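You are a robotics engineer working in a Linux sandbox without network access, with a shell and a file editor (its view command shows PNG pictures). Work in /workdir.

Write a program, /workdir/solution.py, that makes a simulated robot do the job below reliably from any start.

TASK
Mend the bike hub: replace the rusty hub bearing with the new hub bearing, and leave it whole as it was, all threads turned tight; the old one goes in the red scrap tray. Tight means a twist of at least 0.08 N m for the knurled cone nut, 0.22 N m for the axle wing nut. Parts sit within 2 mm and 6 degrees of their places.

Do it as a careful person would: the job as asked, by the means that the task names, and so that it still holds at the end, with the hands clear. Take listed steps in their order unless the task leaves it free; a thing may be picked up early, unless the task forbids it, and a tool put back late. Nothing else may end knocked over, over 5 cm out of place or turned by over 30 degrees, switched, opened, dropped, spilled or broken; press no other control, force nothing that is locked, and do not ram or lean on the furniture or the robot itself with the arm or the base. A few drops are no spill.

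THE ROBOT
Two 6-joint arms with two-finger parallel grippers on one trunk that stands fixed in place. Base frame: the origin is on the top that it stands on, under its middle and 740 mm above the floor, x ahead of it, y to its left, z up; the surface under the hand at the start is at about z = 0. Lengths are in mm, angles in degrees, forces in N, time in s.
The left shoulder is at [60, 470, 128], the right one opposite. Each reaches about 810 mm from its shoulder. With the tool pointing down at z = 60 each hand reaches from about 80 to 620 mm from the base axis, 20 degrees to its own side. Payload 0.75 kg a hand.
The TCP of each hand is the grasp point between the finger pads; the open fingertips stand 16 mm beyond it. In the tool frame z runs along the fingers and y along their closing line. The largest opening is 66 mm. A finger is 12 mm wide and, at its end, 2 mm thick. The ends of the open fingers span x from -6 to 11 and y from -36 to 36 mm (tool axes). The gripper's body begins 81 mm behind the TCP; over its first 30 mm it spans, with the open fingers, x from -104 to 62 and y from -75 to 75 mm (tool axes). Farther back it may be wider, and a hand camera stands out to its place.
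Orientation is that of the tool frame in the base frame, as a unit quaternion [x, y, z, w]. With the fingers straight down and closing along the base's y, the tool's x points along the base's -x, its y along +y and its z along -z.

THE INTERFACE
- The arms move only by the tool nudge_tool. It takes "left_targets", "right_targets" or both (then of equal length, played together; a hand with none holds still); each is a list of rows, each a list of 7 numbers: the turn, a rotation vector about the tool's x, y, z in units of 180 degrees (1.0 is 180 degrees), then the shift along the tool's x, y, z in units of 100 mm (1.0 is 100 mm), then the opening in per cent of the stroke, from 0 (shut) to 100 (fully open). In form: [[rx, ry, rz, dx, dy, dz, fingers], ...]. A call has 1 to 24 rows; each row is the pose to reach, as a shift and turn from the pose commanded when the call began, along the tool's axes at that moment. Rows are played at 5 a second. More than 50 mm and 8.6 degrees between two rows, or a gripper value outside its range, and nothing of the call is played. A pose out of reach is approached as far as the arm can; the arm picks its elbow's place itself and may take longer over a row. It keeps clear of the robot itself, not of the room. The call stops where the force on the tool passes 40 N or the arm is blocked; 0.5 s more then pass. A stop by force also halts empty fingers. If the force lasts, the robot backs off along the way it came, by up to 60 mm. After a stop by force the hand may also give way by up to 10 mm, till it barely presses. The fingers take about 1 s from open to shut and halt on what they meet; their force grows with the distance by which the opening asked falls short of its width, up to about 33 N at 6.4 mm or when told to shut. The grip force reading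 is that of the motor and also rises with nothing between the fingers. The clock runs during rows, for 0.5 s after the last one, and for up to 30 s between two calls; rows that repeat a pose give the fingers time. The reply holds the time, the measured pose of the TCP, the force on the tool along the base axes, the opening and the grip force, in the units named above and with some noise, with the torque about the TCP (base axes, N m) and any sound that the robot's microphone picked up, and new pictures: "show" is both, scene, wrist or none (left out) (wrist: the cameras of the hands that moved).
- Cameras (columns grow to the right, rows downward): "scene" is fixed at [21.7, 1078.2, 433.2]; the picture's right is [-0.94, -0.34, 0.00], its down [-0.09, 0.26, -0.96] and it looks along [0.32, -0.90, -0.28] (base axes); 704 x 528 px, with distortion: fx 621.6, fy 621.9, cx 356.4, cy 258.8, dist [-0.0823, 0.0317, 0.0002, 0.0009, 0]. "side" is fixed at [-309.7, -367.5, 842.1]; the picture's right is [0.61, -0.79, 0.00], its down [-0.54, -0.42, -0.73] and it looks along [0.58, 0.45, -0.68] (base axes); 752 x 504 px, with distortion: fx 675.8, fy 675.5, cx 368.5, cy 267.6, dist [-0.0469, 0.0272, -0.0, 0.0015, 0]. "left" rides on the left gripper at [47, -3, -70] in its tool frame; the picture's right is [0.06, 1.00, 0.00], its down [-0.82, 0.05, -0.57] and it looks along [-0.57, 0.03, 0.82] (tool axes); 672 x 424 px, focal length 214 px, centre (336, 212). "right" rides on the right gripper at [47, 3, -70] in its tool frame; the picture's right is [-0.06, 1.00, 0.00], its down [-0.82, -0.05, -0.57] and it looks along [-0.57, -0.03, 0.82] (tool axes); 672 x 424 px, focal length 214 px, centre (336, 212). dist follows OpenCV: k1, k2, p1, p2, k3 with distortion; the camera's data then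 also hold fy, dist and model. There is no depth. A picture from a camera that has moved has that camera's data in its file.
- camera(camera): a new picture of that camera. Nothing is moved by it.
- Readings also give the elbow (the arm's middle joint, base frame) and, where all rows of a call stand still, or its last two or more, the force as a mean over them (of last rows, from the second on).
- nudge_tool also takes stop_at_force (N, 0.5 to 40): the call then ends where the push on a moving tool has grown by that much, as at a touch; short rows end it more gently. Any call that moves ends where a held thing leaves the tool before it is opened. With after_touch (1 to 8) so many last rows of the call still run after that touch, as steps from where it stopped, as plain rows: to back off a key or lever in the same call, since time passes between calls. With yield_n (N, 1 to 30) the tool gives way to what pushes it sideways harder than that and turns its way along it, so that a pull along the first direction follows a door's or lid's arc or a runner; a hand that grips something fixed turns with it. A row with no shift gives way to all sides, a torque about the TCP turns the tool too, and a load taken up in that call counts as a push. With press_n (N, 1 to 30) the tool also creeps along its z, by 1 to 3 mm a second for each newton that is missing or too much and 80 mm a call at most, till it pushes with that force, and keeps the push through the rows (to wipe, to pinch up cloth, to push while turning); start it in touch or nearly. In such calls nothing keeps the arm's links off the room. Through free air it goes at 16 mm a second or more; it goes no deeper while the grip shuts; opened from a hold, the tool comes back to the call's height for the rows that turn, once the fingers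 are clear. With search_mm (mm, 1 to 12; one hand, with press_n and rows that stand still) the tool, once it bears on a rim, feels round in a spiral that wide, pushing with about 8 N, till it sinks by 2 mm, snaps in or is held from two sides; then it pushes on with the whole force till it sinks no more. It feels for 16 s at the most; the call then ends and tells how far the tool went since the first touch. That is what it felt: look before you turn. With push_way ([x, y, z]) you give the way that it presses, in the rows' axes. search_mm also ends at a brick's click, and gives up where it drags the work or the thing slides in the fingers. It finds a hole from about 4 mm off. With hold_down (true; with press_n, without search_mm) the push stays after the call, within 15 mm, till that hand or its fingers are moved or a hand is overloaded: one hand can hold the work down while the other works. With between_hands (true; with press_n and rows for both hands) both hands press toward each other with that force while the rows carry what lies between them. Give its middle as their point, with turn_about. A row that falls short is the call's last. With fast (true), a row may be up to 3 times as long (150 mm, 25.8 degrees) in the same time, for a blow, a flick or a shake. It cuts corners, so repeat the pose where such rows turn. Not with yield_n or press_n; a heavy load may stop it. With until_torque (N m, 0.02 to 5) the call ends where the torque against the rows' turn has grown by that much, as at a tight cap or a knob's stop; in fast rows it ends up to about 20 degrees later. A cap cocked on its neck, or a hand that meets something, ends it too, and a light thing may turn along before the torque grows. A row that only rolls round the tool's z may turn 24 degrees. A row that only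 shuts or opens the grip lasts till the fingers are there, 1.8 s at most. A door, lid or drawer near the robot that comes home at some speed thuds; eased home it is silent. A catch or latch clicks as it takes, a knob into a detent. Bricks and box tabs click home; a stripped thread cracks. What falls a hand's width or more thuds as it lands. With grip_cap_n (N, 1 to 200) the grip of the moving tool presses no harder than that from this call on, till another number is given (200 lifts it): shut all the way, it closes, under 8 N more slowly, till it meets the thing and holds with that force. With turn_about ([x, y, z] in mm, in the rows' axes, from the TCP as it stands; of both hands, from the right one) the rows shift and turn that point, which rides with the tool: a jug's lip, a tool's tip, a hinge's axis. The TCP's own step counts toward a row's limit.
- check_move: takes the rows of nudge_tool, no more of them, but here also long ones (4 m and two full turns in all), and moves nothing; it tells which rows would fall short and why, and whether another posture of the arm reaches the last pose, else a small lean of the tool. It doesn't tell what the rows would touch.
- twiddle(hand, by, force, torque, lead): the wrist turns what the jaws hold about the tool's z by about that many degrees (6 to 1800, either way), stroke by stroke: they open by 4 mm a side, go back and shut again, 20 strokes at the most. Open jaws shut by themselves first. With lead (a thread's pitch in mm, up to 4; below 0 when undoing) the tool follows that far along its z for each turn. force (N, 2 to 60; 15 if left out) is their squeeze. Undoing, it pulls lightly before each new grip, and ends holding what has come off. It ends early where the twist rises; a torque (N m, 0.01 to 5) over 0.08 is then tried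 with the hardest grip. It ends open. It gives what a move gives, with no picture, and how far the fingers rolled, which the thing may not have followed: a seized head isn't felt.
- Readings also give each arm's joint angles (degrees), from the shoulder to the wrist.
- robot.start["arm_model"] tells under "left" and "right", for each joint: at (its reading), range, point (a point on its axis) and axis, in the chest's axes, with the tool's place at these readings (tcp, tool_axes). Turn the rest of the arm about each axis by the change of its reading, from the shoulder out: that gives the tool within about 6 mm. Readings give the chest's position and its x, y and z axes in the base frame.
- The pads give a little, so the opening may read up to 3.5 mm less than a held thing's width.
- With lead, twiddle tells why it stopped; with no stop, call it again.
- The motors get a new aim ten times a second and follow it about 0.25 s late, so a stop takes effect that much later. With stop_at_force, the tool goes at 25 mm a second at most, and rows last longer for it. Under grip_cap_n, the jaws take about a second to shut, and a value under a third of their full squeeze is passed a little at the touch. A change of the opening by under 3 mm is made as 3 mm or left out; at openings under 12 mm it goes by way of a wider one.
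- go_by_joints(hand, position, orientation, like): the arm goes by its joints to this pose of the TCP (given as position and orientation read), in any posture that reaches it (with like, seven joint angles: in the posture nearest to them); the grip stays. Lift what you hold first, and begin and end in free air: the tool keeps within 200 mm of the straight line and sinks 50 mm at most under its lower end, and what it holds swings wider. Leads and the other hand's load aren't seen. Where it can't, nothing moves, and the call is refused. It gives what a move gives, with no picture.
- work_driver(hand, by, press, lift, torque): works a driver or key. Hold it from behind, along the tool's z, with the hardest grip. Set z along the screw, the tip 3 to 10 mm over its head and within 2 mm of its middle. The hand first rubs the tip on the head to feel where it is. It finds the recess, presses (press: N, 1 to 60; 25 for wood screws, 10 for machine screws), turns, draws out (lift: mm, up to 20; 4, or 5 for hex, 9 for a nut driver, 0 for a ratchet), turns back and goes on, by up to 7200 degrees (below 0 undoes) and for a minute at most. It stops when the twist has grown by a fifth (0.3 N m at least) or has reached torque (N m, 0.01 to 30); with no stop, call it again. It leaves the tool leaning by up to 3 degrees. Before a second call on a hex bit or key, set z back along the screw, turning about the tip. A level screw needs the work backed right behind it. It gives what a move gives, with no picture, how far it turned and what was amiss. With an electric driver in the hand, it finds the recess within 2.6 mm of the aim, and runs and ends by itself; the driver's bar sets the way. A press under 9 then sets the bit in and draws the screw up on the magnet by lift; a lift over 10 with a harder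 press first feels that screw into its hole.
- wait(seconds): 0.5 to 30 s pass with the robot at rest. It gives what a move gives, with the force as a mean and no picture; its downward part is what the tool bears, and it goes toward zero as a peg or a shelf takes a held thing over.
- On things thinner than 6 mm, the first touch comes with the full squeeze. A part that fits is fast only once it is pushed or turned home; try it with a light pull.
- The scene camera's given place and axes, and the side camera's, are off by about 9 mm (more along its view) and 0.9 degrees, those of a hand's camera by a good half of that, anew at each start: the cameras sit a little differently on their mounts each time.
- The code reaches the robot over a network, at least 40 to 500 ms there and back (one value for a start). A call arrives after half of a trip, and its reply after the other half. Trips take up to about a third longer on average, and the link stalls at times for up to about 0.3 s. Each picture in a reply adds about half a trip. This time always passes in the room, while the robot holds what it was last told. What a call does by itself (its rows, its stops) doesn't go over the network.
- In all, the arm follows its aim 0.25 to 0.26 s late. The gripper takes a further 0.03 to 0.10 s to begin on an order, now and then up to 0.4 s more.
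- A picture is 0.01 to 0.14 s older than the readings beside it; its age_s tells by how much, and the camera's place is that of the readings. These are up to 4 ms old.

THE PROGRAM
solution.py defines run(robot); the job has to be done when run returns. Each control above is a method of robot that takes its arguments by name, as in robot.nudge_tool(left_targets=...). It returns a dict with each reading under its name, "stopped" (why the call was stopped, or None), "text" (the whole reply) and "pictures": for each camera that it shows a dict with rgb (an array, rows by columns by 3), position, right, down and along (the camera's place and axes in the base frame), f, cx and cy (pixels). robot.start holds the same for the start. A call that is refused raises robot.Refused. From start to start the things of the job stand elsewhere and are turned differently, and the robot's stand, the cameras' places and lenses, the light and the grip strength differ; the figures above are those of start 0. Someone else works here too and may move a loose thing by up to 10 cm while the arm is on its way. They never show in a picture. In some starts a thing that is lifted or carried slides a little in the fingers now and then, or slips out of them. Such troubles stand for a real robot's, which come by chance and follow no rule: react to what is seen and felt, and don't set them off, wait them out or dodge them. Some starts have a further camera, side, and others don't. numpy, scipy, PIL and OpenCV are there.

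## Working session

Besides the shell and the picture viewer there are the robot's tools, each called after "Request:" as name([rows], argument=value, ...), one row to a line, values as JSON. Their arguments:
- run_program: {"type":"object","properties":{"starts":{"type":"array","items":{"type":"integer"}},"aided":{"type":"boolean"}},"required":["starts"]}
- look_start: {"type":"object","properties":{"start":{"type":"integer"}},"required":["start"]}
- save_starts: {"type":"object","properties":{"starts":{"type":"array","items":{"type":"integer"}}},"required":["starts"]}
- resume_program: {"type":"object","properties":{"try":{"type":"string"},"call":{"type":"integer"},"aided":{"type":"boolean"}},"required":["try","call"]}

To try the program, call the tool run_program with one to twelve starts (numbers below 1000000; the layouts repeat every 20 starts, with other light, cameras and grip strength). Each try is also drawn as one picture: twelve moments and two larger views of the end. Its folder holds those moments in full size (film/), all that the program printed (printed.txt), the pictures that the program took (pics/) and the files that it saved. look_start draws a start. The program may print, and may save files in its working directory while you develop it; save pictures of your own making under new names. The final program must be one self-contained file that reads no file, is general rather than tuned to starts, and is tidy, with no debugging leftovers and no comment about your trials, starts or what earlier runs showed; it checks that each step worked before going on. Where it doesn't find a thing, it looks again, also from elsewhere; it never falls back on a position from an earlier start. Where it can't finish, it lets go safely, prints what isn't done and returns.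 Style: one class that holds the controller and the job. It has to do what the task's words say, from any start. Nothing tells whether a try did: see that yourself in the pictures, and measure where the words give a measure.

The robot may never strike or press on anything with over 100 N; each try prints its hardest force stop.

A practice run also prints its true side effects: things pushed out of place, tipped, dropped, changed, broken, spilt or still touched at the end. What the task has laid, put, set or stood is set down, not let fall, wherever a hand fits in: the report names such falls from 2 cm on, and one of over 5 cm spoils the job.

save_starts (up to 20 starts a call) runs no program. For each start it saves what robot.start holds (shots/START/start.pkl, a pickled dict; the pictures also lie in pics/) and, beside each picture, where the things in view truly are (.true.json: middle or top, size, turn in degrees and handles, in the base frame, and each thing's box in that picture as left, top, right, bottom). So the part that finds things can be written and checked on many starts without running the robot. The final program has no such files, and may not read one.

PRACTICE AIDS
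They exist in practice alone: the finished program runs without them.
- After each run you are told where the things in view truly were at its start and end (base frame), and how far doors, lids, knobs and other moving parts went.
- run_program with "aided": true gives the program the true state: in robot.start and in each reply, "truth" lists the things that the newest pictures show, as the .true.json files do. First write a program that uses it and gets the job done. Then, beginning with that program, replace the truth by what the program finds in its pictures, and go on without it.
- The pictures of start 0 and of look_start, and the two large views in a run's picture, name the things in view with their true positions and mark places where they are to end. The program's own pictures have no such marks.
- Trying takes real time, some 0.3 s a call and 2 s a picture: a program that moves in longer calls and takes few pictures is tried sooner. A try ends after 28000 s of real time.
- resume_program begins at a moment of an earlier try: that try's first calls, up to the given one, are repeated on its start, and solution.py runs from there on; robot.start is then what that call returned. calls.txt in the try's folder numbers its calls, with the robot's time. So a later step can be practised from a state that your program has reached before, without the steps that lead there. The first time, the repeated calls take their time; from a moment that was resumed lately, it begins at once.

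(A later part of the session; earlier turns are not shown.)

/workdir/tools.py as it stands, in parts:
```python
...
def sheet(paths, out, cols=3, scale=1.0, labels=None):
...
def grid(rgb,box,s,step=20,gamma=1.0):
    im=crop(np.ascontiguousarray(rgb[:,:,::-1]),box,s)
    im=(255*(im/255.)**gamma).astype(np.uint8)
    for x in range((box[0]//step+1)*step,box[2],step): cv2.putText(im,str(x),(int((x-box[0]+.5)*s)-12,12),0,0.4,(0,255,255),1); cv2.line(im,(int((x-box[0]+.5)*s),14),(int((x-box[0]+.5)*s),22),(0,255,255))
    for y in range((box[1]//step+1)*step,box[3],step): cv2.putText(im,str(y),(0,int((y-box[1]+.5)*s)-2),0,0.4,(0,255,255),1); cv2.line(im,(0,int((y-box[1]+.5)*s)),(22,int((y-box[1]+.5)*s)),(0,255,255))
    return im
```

```bash
cd /workdir; cat dev/exp.py dev/harness.py show.py tools.py; cat tmp/lay.py; cat dev/ba.py
```

```text
from ctl import *; from harness import *
def tr(c,*words):
    for t in c.reply.get('truth',[]):
        if any(w in t['name'] for w in words): print('   truth',t['name'],t['centre'],t['size'],t['yaw'],t['tilt'],t.get('foot_top_z'))
def upgrade(c):
    if hasattr(c,'order'): return
    q=c.joints.copy(); T=c.command
    for _ in range(20):
        t=c.chain(q)[0]; m=np.r_[T[:3,3]-t[:3,3],np.degrees(rotvec(T[:3,:3]@t[:3,:3].T))]; q+=np.linalg.solve(c.jacobian(q),m)
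    c.order=q; c.slack=SLACK.copy()
def at(c,xy,z,h,tilt=0): return pose([xy[0],xy[1],z],hand_turn(h,tilt))
def hubxy(c): return c.state[HUB][:2].copy()
def goto(c,xy,z,h,tilt=0,settle=False,pace=30):
    T=at(c,xy,z,h,tilt); c.go(T,pace)
    if settle:
        n=c.robot.n; ok=c.settle(T); print('  settle',ok,c.robot.n-n,c.tool[:3,3]-T[:3,3])
def park(c,xy,z,h,high=250):
    goto(c,c.tool[:2,3],high,heading_of(c.tool)); c.look()
    goto(c,(c.tool[:2,3]+xy)/2,high,(heading_of(c.tool)+h)/2); goto(c,xy,high,h); c.look()
    goto(c,xy,z+15,h,settle=True); c.look()
    goto(c,xy,z-0.5,h,pace=4); print('  force',c.reply['left_wrist_force']); c.look(); c.fingers(66); c.held=None; c.look()
    goto(c,xy,z+45,h); c.look(); 

def lift(c,z,pace=5):
    c.aim=c.joints.copy(); c.go(pose([*hubxy(c),z],hand_turn(heading_of(c.tool))),pace,free=False)
def tour(c,z=200):
    for h,t,b in ((-60,0,0),(-60,25,55),(-130,25,55),(10,25,55)):
        goto(c,hubxy(c)+spin(h)[:2,0]*-b,z,h,t); v=c.look(); print(c.see_hub(v),c.debug)
    goto(c,hubxy(c),z,-60)
def swing(c,T):
    q=c.solve(T,c.aim)
    if q is None:
        for j7 in (-90,0,90):
            q=c.solve(T,[60,10,80,0,60,j7])
            if q is not None: break
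    n=int(np.abs(q-c.aim).max()/2.5)+1
    c.follow([c.aim+(q-c.aim)*(k+1)/n for k in range(n)])
import os, pickle, time, cv2, numpy as np, traceback
np.set_printoptions(precision=2, suppress=True, linewidth=220)
class Spy:
    """Counts and logs the calls."""
    def __init__(s, robot, n=0): s._r=robot; s.n=n; s.start=robot.start; s.Refused=robot.Refused; s.log=[]; s.f=open('trace.txt','w')
    def __getattr__(s,k):
        fn=getattr(s._r,k)
        def call(**kw):
            r=fn(**kw); s.n+=1
            s.log.append((s.n,k,kw,{a:b for a,b in r.items() if a!='pictures'}))
            if 'left_position' in r:
                extra=[l for l in r['text'].split('\n') if not l.startswith(('t:','left_','right_','chest','left joints','right joints','stops so'))]
                s.f.write(f"{s.n} {k} t={r['t']} {({a:(len(b) if 'targets' in a else b) for a,b in kw.items()})} p={r['left_position']} F={r['left_wrist_force']} M={r['left_moment']} gap={r['left_finger_gap']},{r['left_gripper_force']} q={r['left_joint angles']} {extra}\n"); s.f.flush()
            return r
        return call
def overlay(view,scale=3,box=(196,0,476,300)):
    x0,y0,x1,y1=box
    im=cv2.resize(np.ascontiguousarray(view['rgb'][y0:y1,x0:x1,::-1]),None,fx=scale,fy=scale,interpolation=cv2.INTER_CUBIC)
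    for px,m in view['drawn']:
        for p,g in zip(px,m): cv2.circle(im,tuple(np.round(((p-[x0,y0]+.5)*scale-.5)*4).astype(int).tolist()),4,(0,255,255) if g else (255,0,255),-1,cv2.LINE_AA,2)
    return im
def mixin(Base):
    class Dev(Base):
        def __init__(s,robot):
            s.views=[]
            if os.path.exists('/workdir/resume.txt') and robot.start['t']>0:
                d=pickle.load(open(open('/workdir/resume.txt').read().strip(),'rb')); n=d.pop('_n'); s.__dict__.update(d); s.robot=Spy(robot,n); s.resumed=True; print('resumed at',n,robot.start['t'],s.reply['t'])
            else:
                s.resumed=False; Base.__init__(s,Spy(robot))
        def look(s,*a,**k):
            v=Base.look(s,*a,**k); v['n']=s.robot.n; v['snap']=s.snapshot(); s.views.append(v); return v
        def snapshot(s):
            d={k:v for k,v in s.__dict__.items() if k not in ('robot','views','resumed')}; d['reply']={k:v for k,v in s.reply.items() if k not in('pictures',)}; d['_n']=s.robot.n
            return pickle.dumps(d)
        def mark(s,name):
            open(f'mark_{s.robot.n}.pkl','wb').write(s.snapshot()); print('MARK',name,s.robot.n,'t',s.reply['t'])
        def dump(s):
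            pickle.dump([{k:v for k,v in w.items() if k in ('rgb','f','centre','joints','gap','drawn','n','snap')} for w in s.views],open('views.pkl','wb'))
            pickle.dump(s.robot.log,open('log.pkl','wb'))
    return Dev
import sys,pickle,glob; sys.path.insert(0,'/workdir/dev')
from harness import *; from tools import sheet
run=sorted(glob.glob(f'runs/{sys.argv[1]}*'))[-1]; V=pickle.load(open(run+'/views.pkl','rb'))
print([v['n'] for v in V])
ns=[int(a) for a in sys.argv[2].split(',')] if len(sys.argv)>2 and sys.argv[2]!='all' else [v['n'] for v in V]
sc=float(sys.argv[3]) if len(sys.argv)>3 else 2
box=tuple(int(a) for a in sys.argv[4].split(',')) if len(sys.argv)>4 else (216,20,456,280)
V=[v for v in V if v['n'] in ns]
if len(sys.argv)>5:
    for v in V: v['drawn']=[]
sheet([overlay(v,sc,box) for v in V],'tmp/a.png',max(1,min(len(V),int(1950/((box[2]-box[0])*sc)))),labels=[v['n'] for v in V])
import cv2, numpy as np
def sheet(paths, out, cols=3, scale=1.0, labels=None):
    ims=[cv2.imread(p) if isinstance(p,str) else p for p in paths]
    ims=[cv2.resize(i,None,fx=scale,fy=scale,interpolation=cv2.INTER_CUBIC if scale>1 else cv2.INTER_AREA) for i in ims]
    h=max(i.shape[0] for i in ims); w=max(i.shape[1] for i in ims)
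    rows=(len(ims)+cols-1)//cols
    S=np.zeros((rows*h,cols*w,3),np.uint8)
    for k,i in enumerate(ims):
        r,c=divmod(k,cols); S[r*h:r*h+i.shape[0],c*w:c*w+i.shape[1]]=i
        if labels: cv2.putText(S,str(labels[k]),(c*w+4,r*h+16),0,0.5,(0,255,255),1,cv2.LINE_AA)
    cv2.imwrite(out,S)
def crop(p,box,scale,out=None):
    i=cv2.imread(p) if isinstance(p,str) else p
    i=i[max(0,box[1]):box[3],max(0,box[0]):box[2]]
    i=cv2.resize(i,None,fx=scale,fy=scale,interpolation=cv2.INTER_CUBIC)
    if out: cv2.imwrite(out,i)
    return i
def grid(rgb,box,s,step=20,gamma=1.0):
    im=crop(np.ascontiguousarray(rgb[:,:,::-1]),box,s)
    im=(255*(im/255.)**gamma).astype(np.uint8)
    for x in range((box[0]//step+1)*step,box[2],step): cv2.putText(im,str(x),(int((x-box[0]+.5)*s)-12,12),0,0.4,(0,255,255),1); cv2.line(im,(int((x-box[0]+.5)*s),14),(int((x-box[0]+.5)*s),22),(0,255,255))
    for y in range((box[1]//step+1)*step,box[3],step): cv2.putText(im,str(y),(0,int((y-box[1]+.5)*s)-2),0,0.4,(0,255,255),1); cv2.line(im,(0,int((y-box[1]+.5)*s)),(22,int((y-box[1]+.5)*s)),(0,255,255))
    return im
import json,glob,numpy as np,cv2
def truth(s):
    T={}
    for f in glob.glob(f'/workdir/shots/{s}/pics/*.true.json'):
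        d=json.load(open(f)); d=d if isinstance(d,list) else d.get('things',d)
        for t in d: T.setdefault(t['name'],t)
    return T
if __name__=='__main__':
    S=np.full((4*480,5*400,3),255,np.uint8)
    for s in range(20):
        T=truth(s); ox,oy=(s%5)*400,(s//5)*480
        P=lambda x,y:(int(ox+(x+130)*.45),int(oy+(680-y)*.45))
        def box(t,col):
            a=np.radians(t['yaw']); R=np.array([[np.cos(a),-np.sin(a)],[np.sin(a),np.cos(a)]])
            q=np.array([[1,1],[-1,1],[-1,-1],[1,-1]])*np.array(t['size'][:2])/2@R.T+t['centre'][:2]
            cv2.polylines(S,[np.array([P(*p) for p in q])],True,col,1); return q
        h=np.array([t for k,t in T.items() if 'wing' in k or 'sprocket' in k][0]['centre'][:2])
        box(dict(yaw=0,size=[70,110],centre=list(h)),(255,0,0)); cv2.circle(S,P(*h),int(130*.45),(200,200,200),1)
        cv2.circle(S,P(0,0),22,(0,0,0),1); cv2.circle(S,P(60,470),45,(0,0,0),1)
        if 'red scrap tray' in T: box(T['red scrap tray'],(0,0,255))
        if 'new hub bearing' in T: cv2.circle(S,P(*T['new hub bearing']['centre'][:2]),7,(255,100,0),-1)
        if 'bike hub leaflet' in T:
            t=T['bike hub leaflet']; q=box(t,(0,150,0)); cv2.line(S,P(*q[2]),P(*q[3]),(0,150,0),3)
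            out=[]
            for z in (0,100,140,200,231,265):
                a=q[2]+(q[1]-q[2])*z/265; b=q[3]+(q[0]-q[3])*z/265
                out.append(round(min(np.linalg.norm(a+(b-a)*u-h) for u in np.linspace(0,1,100))))
            print(s,h,t['yaw'],out)
        cv2.putText(S,str(s),(ox+5,oy+20),0,.7,(0,0,0),2); cv2.rectangle(S,(ox,oy),(ox+399,oy+479),(150,150,150))
    cv2.imwrite('/workdir/tmp/a.png',S)
from vis import *
from arm import *
def bundle(views,p,free,iters=4,prior=None,verbose=True):
    """views: list of dict(F, T, model(p)->solids, mask)"""
    p=dict(p)
    for it in range(iters):
        A=np.zeros((len(free),)*2); b=np.zeros(len(free)); tot=[]
        for v in views:
            S=v['model'](p); T,info=fit(v['F'],S,v['T'],v.get('st',3),v.get('sr',1),v.get('pivot',(0,0,100)),v.get('mask'),ranges=(3,2)); v['T']=T; v['info']=info
            g=info['good']; n=info['n'][g]; uv=info['uv'][g]; eye=inv(T)[:3,3]; P=edges(S,eye)[0][g]
            Jp=np.stack([((proj(app(T@pose(rot(d[3:]),d[:3]),P))-uv)*n).sum(1)/1e-4 for d in np.eye(6)*1e-4],1)
            Js=[]
            for k in free:
                q=dict(p); q[k]+=1e-3; Js.append(((proj(app(T,edges(v['model'](q),eye)[0][g]))-uv)*n).sum(1)/1e-3)
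            Js=np.stack(Js,1); r=info['off'][g]; w=1/(1+(r/.5)**2)*np.minimum(info['strength'][g]/.2,1)
            Hpp=Jp.T@(Jp*w[:,None])+np.diag(v.get('reg',np.zeros(6))); Hps=Jp.T@(Js*w[:,None]); K=np.linalg.solve(Hpp,Hps)
            A+=Js.T@(Js*w[:,None])-Hps.T@K; b+=Js.T@(w*r)-K.T@(Jp.T@(w*r)); tot.append(r)
        d=np.linalg.solve(A+np.eye(len(free))*2,b)
        for k,x in zip(free,d): p[k]+=x
        if verbose: print(it,np.concatenate(tot).std().round(3),{k:round(float(p[k]),2) for k in free})
    return p
```

```bash
cd /workdir; python3 show.py 018 all 2 216,20,456,280 nodots; cat runs/018_start0/printed.txt | tail -40; cat shots/0/pics/000_side.true.json | head -c 3000
```

```text
[430, 432, 435, 437, 440, 443, 445, 447, 449, 452, 454, 456]
resumed at 418 676.9 676.9
130 [248.15  98.2  111.65] [8.0, -11.9, -27.9] 28.0
140 [248.19  97.96 121.57] [7.2, -12.0, -27.8] 28.0
150 [248.03  97.95 130.67] [8.4, -14.8, -28.6] 28.0
160 [247.99  98.1  140.39] [8.3, -15.1, -27.5] 28.0
170 [247.01  97.71 168.14] [0.7, -0.8, -7.9] 28.0
180 [247.17  98.46 178.6 ] [0.5, -0.4, -8.1] 28.0
190 [247.02  97.9  189.53] [0.6, 0.0, -7.9] 28.0
200 [246.74  97.49 199.95] [0.9, -0.9, -7.8] 28.0
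[ 250.61 -191.76   32.53] [-4.1, 24.3, 0.5] [ 78.78  55.68  46.16 -24.31  43.27  41.7 ]
   truth rusty hub bearing [260.0, -194.0, 9.0] [29.0, 29.0, 9.0] -140.0 0 [4.0, 13.0]
True (array([-0.27, -0.37,  0.19, -0.03,  0.03,  0.03]), np.float64(0.9572649572649573), 117)
True (array([ 0.36, -0.32, -0.66,  0.01, -0.01, -0.  ]), np.float64(0.9203539823008849), 113)
True (array([-0.05, -0.66, -0.6 , -0.05, -0.01,  0.02]), np.float64(0.8461538461538461), 117)
True (array([ 0.17, -0.01, -0.14,  0.  ,  0.01, -0.  ]), np.float64(0.9743589743589743), 117)
MARK empty 450 t 737.4
MARK near new 456 t 746.7
{"time_s": 0.0, "things": [{"name": "new hub bearing", "centre": [209.0, 139.0, 5.0], "size": [29.0, 29.0, 9.0], "yaw": 115.0, "tilt": 0, "foot_top_z": [0.0, 9.0], "box": [306, 341, 325, 358]}, {"name": "flanged hub shell", "centre": [260.0, 100.0, 93.0], "size": [54.0, 54.0, 72.0], "yaw": -90.0, "tilt": 0, "foot_top_z": [57.0, 129.0], "box": [336, 299, 371, 331]}, {"name": "three-lug sprocket", "centre": [260.0, 100.0, 123.0], "size": [69.0, 69.0, 12.0], "yaw": -90.0, "tilt": 0, "foot_top_z": [117.0, 129.0], "box": [330, 277, 376, 309]}, {"name": "axle spacer", "centre": [260.0, 100.0, 150.0], "size": [21.0, 21.0, 12.0], "yaw": -90.0, "tilt": 0, "foot_top_z": [144.0, 156.0], "box": [345, 271, 360, 285]}, {"name": "knurled cone nut", "centre": [260.0, 100.0, 137.0], "size": [39.0, 39.0, 15.0], "yaw": -90.0, "tilt": 0, "foot_top_z": [129.0, 144.0], "box": [339, 275, 366, 296]}, {"name": "axle wing nut", "centre": [260.0, 100.0, 166.0], "size": [46.0, 17.0, 19.0], "yaw": -90.0, "tilt": 0, "foot_top_z": [156.0, 175.0], "box": [339, 258, 366, 278]}, {"name": "scrap", "top": [255.0, -190.0, 4.0], "size": [134.0, 104.0], "yaw": -90.0}, {"name": "red scrap tray", "centre": [255.0, -190.0,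 13.0], "size": [140.0, 110.0, 25.0], "yaw": -90.0, "tilt": 0, "foot_top_z": [0.0, 25.0], "box": [450, 384, 571, 488]}, {"name": "bike hub leaflet", "centre": [572.0, 400.0, 133.0], "size": [420.0, 193.0, 265.0], "yaw": -104.0, "tilt": 0, "foot_top_z": [0.0, 265.0], "box": [245, 36, 438, 260]}]}
```

View /workdir/tmp/a.png

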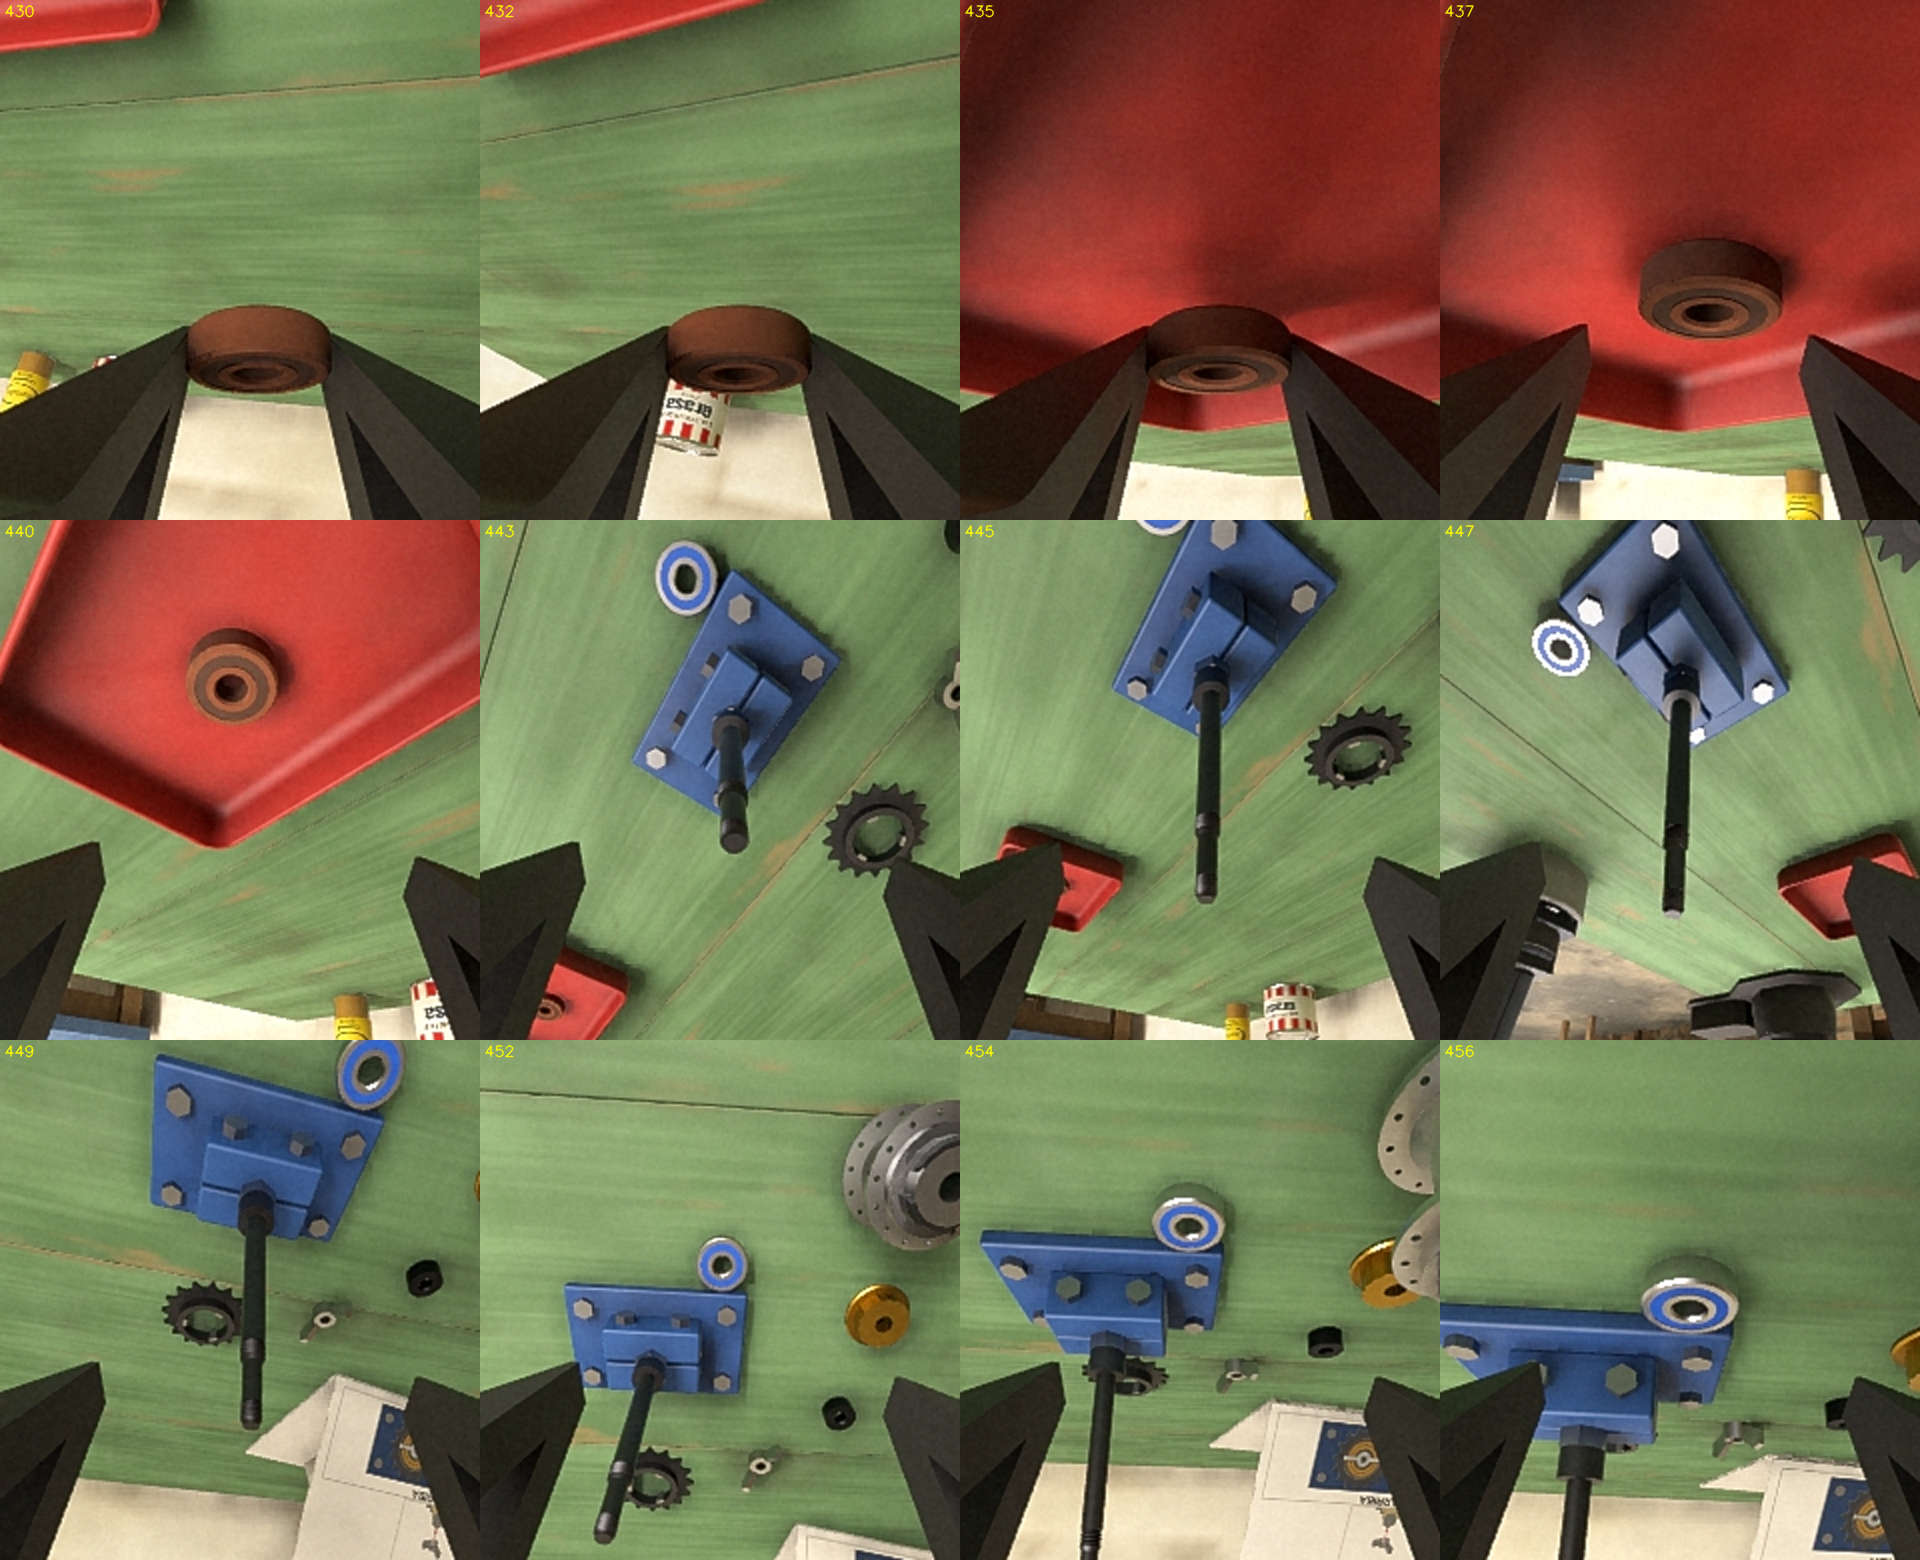

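```bash
cd /workdir; for r in 007 014 015 016; do python3 show.py $r all 1 216,20,456,280 nodots; cp tmp/a.png tmp/r$r.png; done; python3 -c "
import cv2,numpy as np
a=[cv2.imread(f'/workdir/tmp/r{r}.png') for r in ('007','014','015','016')]
w=max(i.shape[1] for i in a)
cv2.imwrite('/workdir/tmp/a.png',np.vstack([np.pad(i,((0,4),(0,w-i.shape[1]),(0,0))) for i in a]))
print([i.shape for i in a])"
```

```text
[123, 125, 128, 138, 148, 150, 152, 155, 157, 169, 171, 173, 175, 178, 183, 192, 194, 196, 199, 201, 213]
[282, 284, 287, 299, 301, 303, 305, 308, 310, 312, 314, 321, 323, 325, 327, 330, 336, 338, 340, 342, 345, 347, 349, 351, 357]
[372, 374, 377, 379, 382, 386, 388, 390, 392, 395, 397, 399, 401, 405, 408]
[418, 420, 424, 427, 429]
[(780, 1920, 3), (1040, 1920, 3), (520, 1920, 3), (260, 1200, 3)]
```

View /workdir/tmp/a.png

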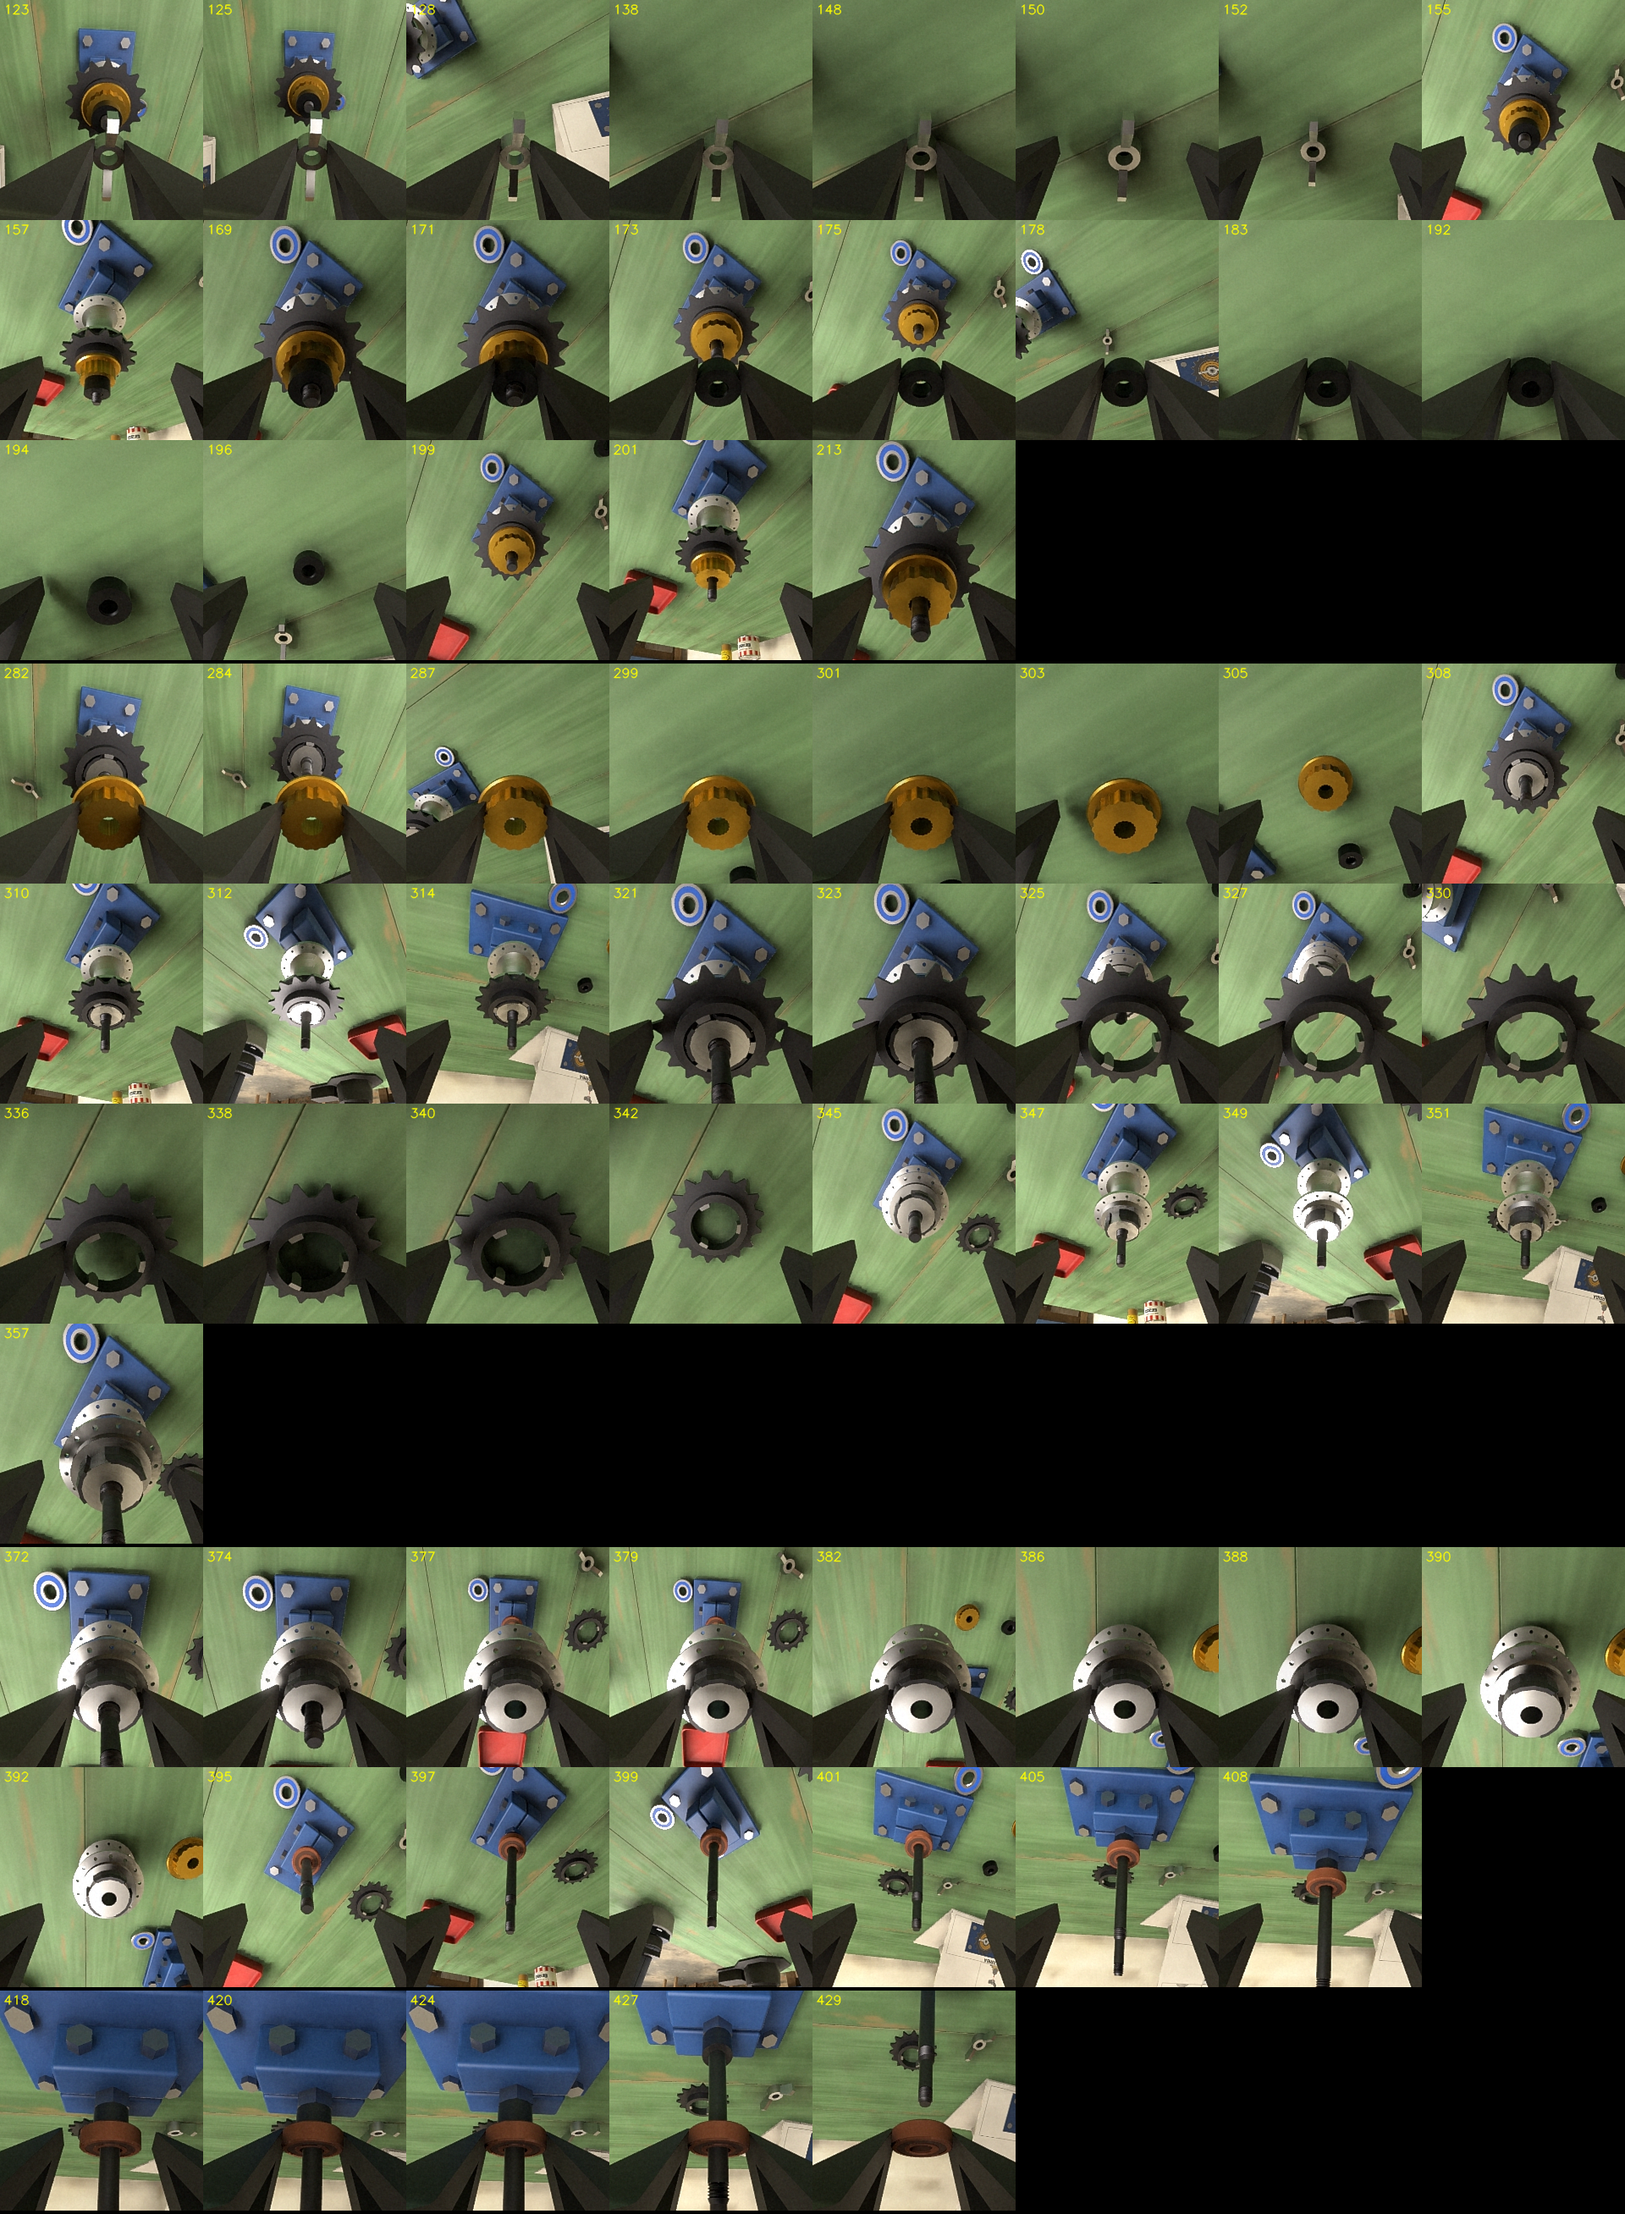

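```bash
cd /workdir; cat > tmp/z.py <<'E'
import sys,pickle,glob; sys.path.insert(0,'/workdir/dev'); sys.path.insert(0,'/workdir')
from harness import *; from tools import *
def V(run,n):
    return [v for v in pickle.load(open(sorted(glob.glob(f'/workdir/runs/{run}*'))[-1]+'/views.pkl','rb')) if v['n']==n][0]
if __name__=='__main__':
    ims=[];L=[]
    sc=float(sys.argv[1]); box=tuple(int(a) for a in sys.argv[2].split(','))
    for a in sys.argv[3:]:
        r,ns=a.split(':')
        for n in ns.split(','):
            ims.append(grid(V(r,int(n))['rgb'],box,sc,gamma=0.6)); L.append(n)
    sheet(ims,'/workdir/tmp/a.png',max(1,int(2000/((box[2]-box[0])*sc))),labels=L)
E
python3 tmp/z.py 4 260,90,420,260 014:340,321,325,303 015:372,390 007:150,194,128
```

```text
(no output)
```

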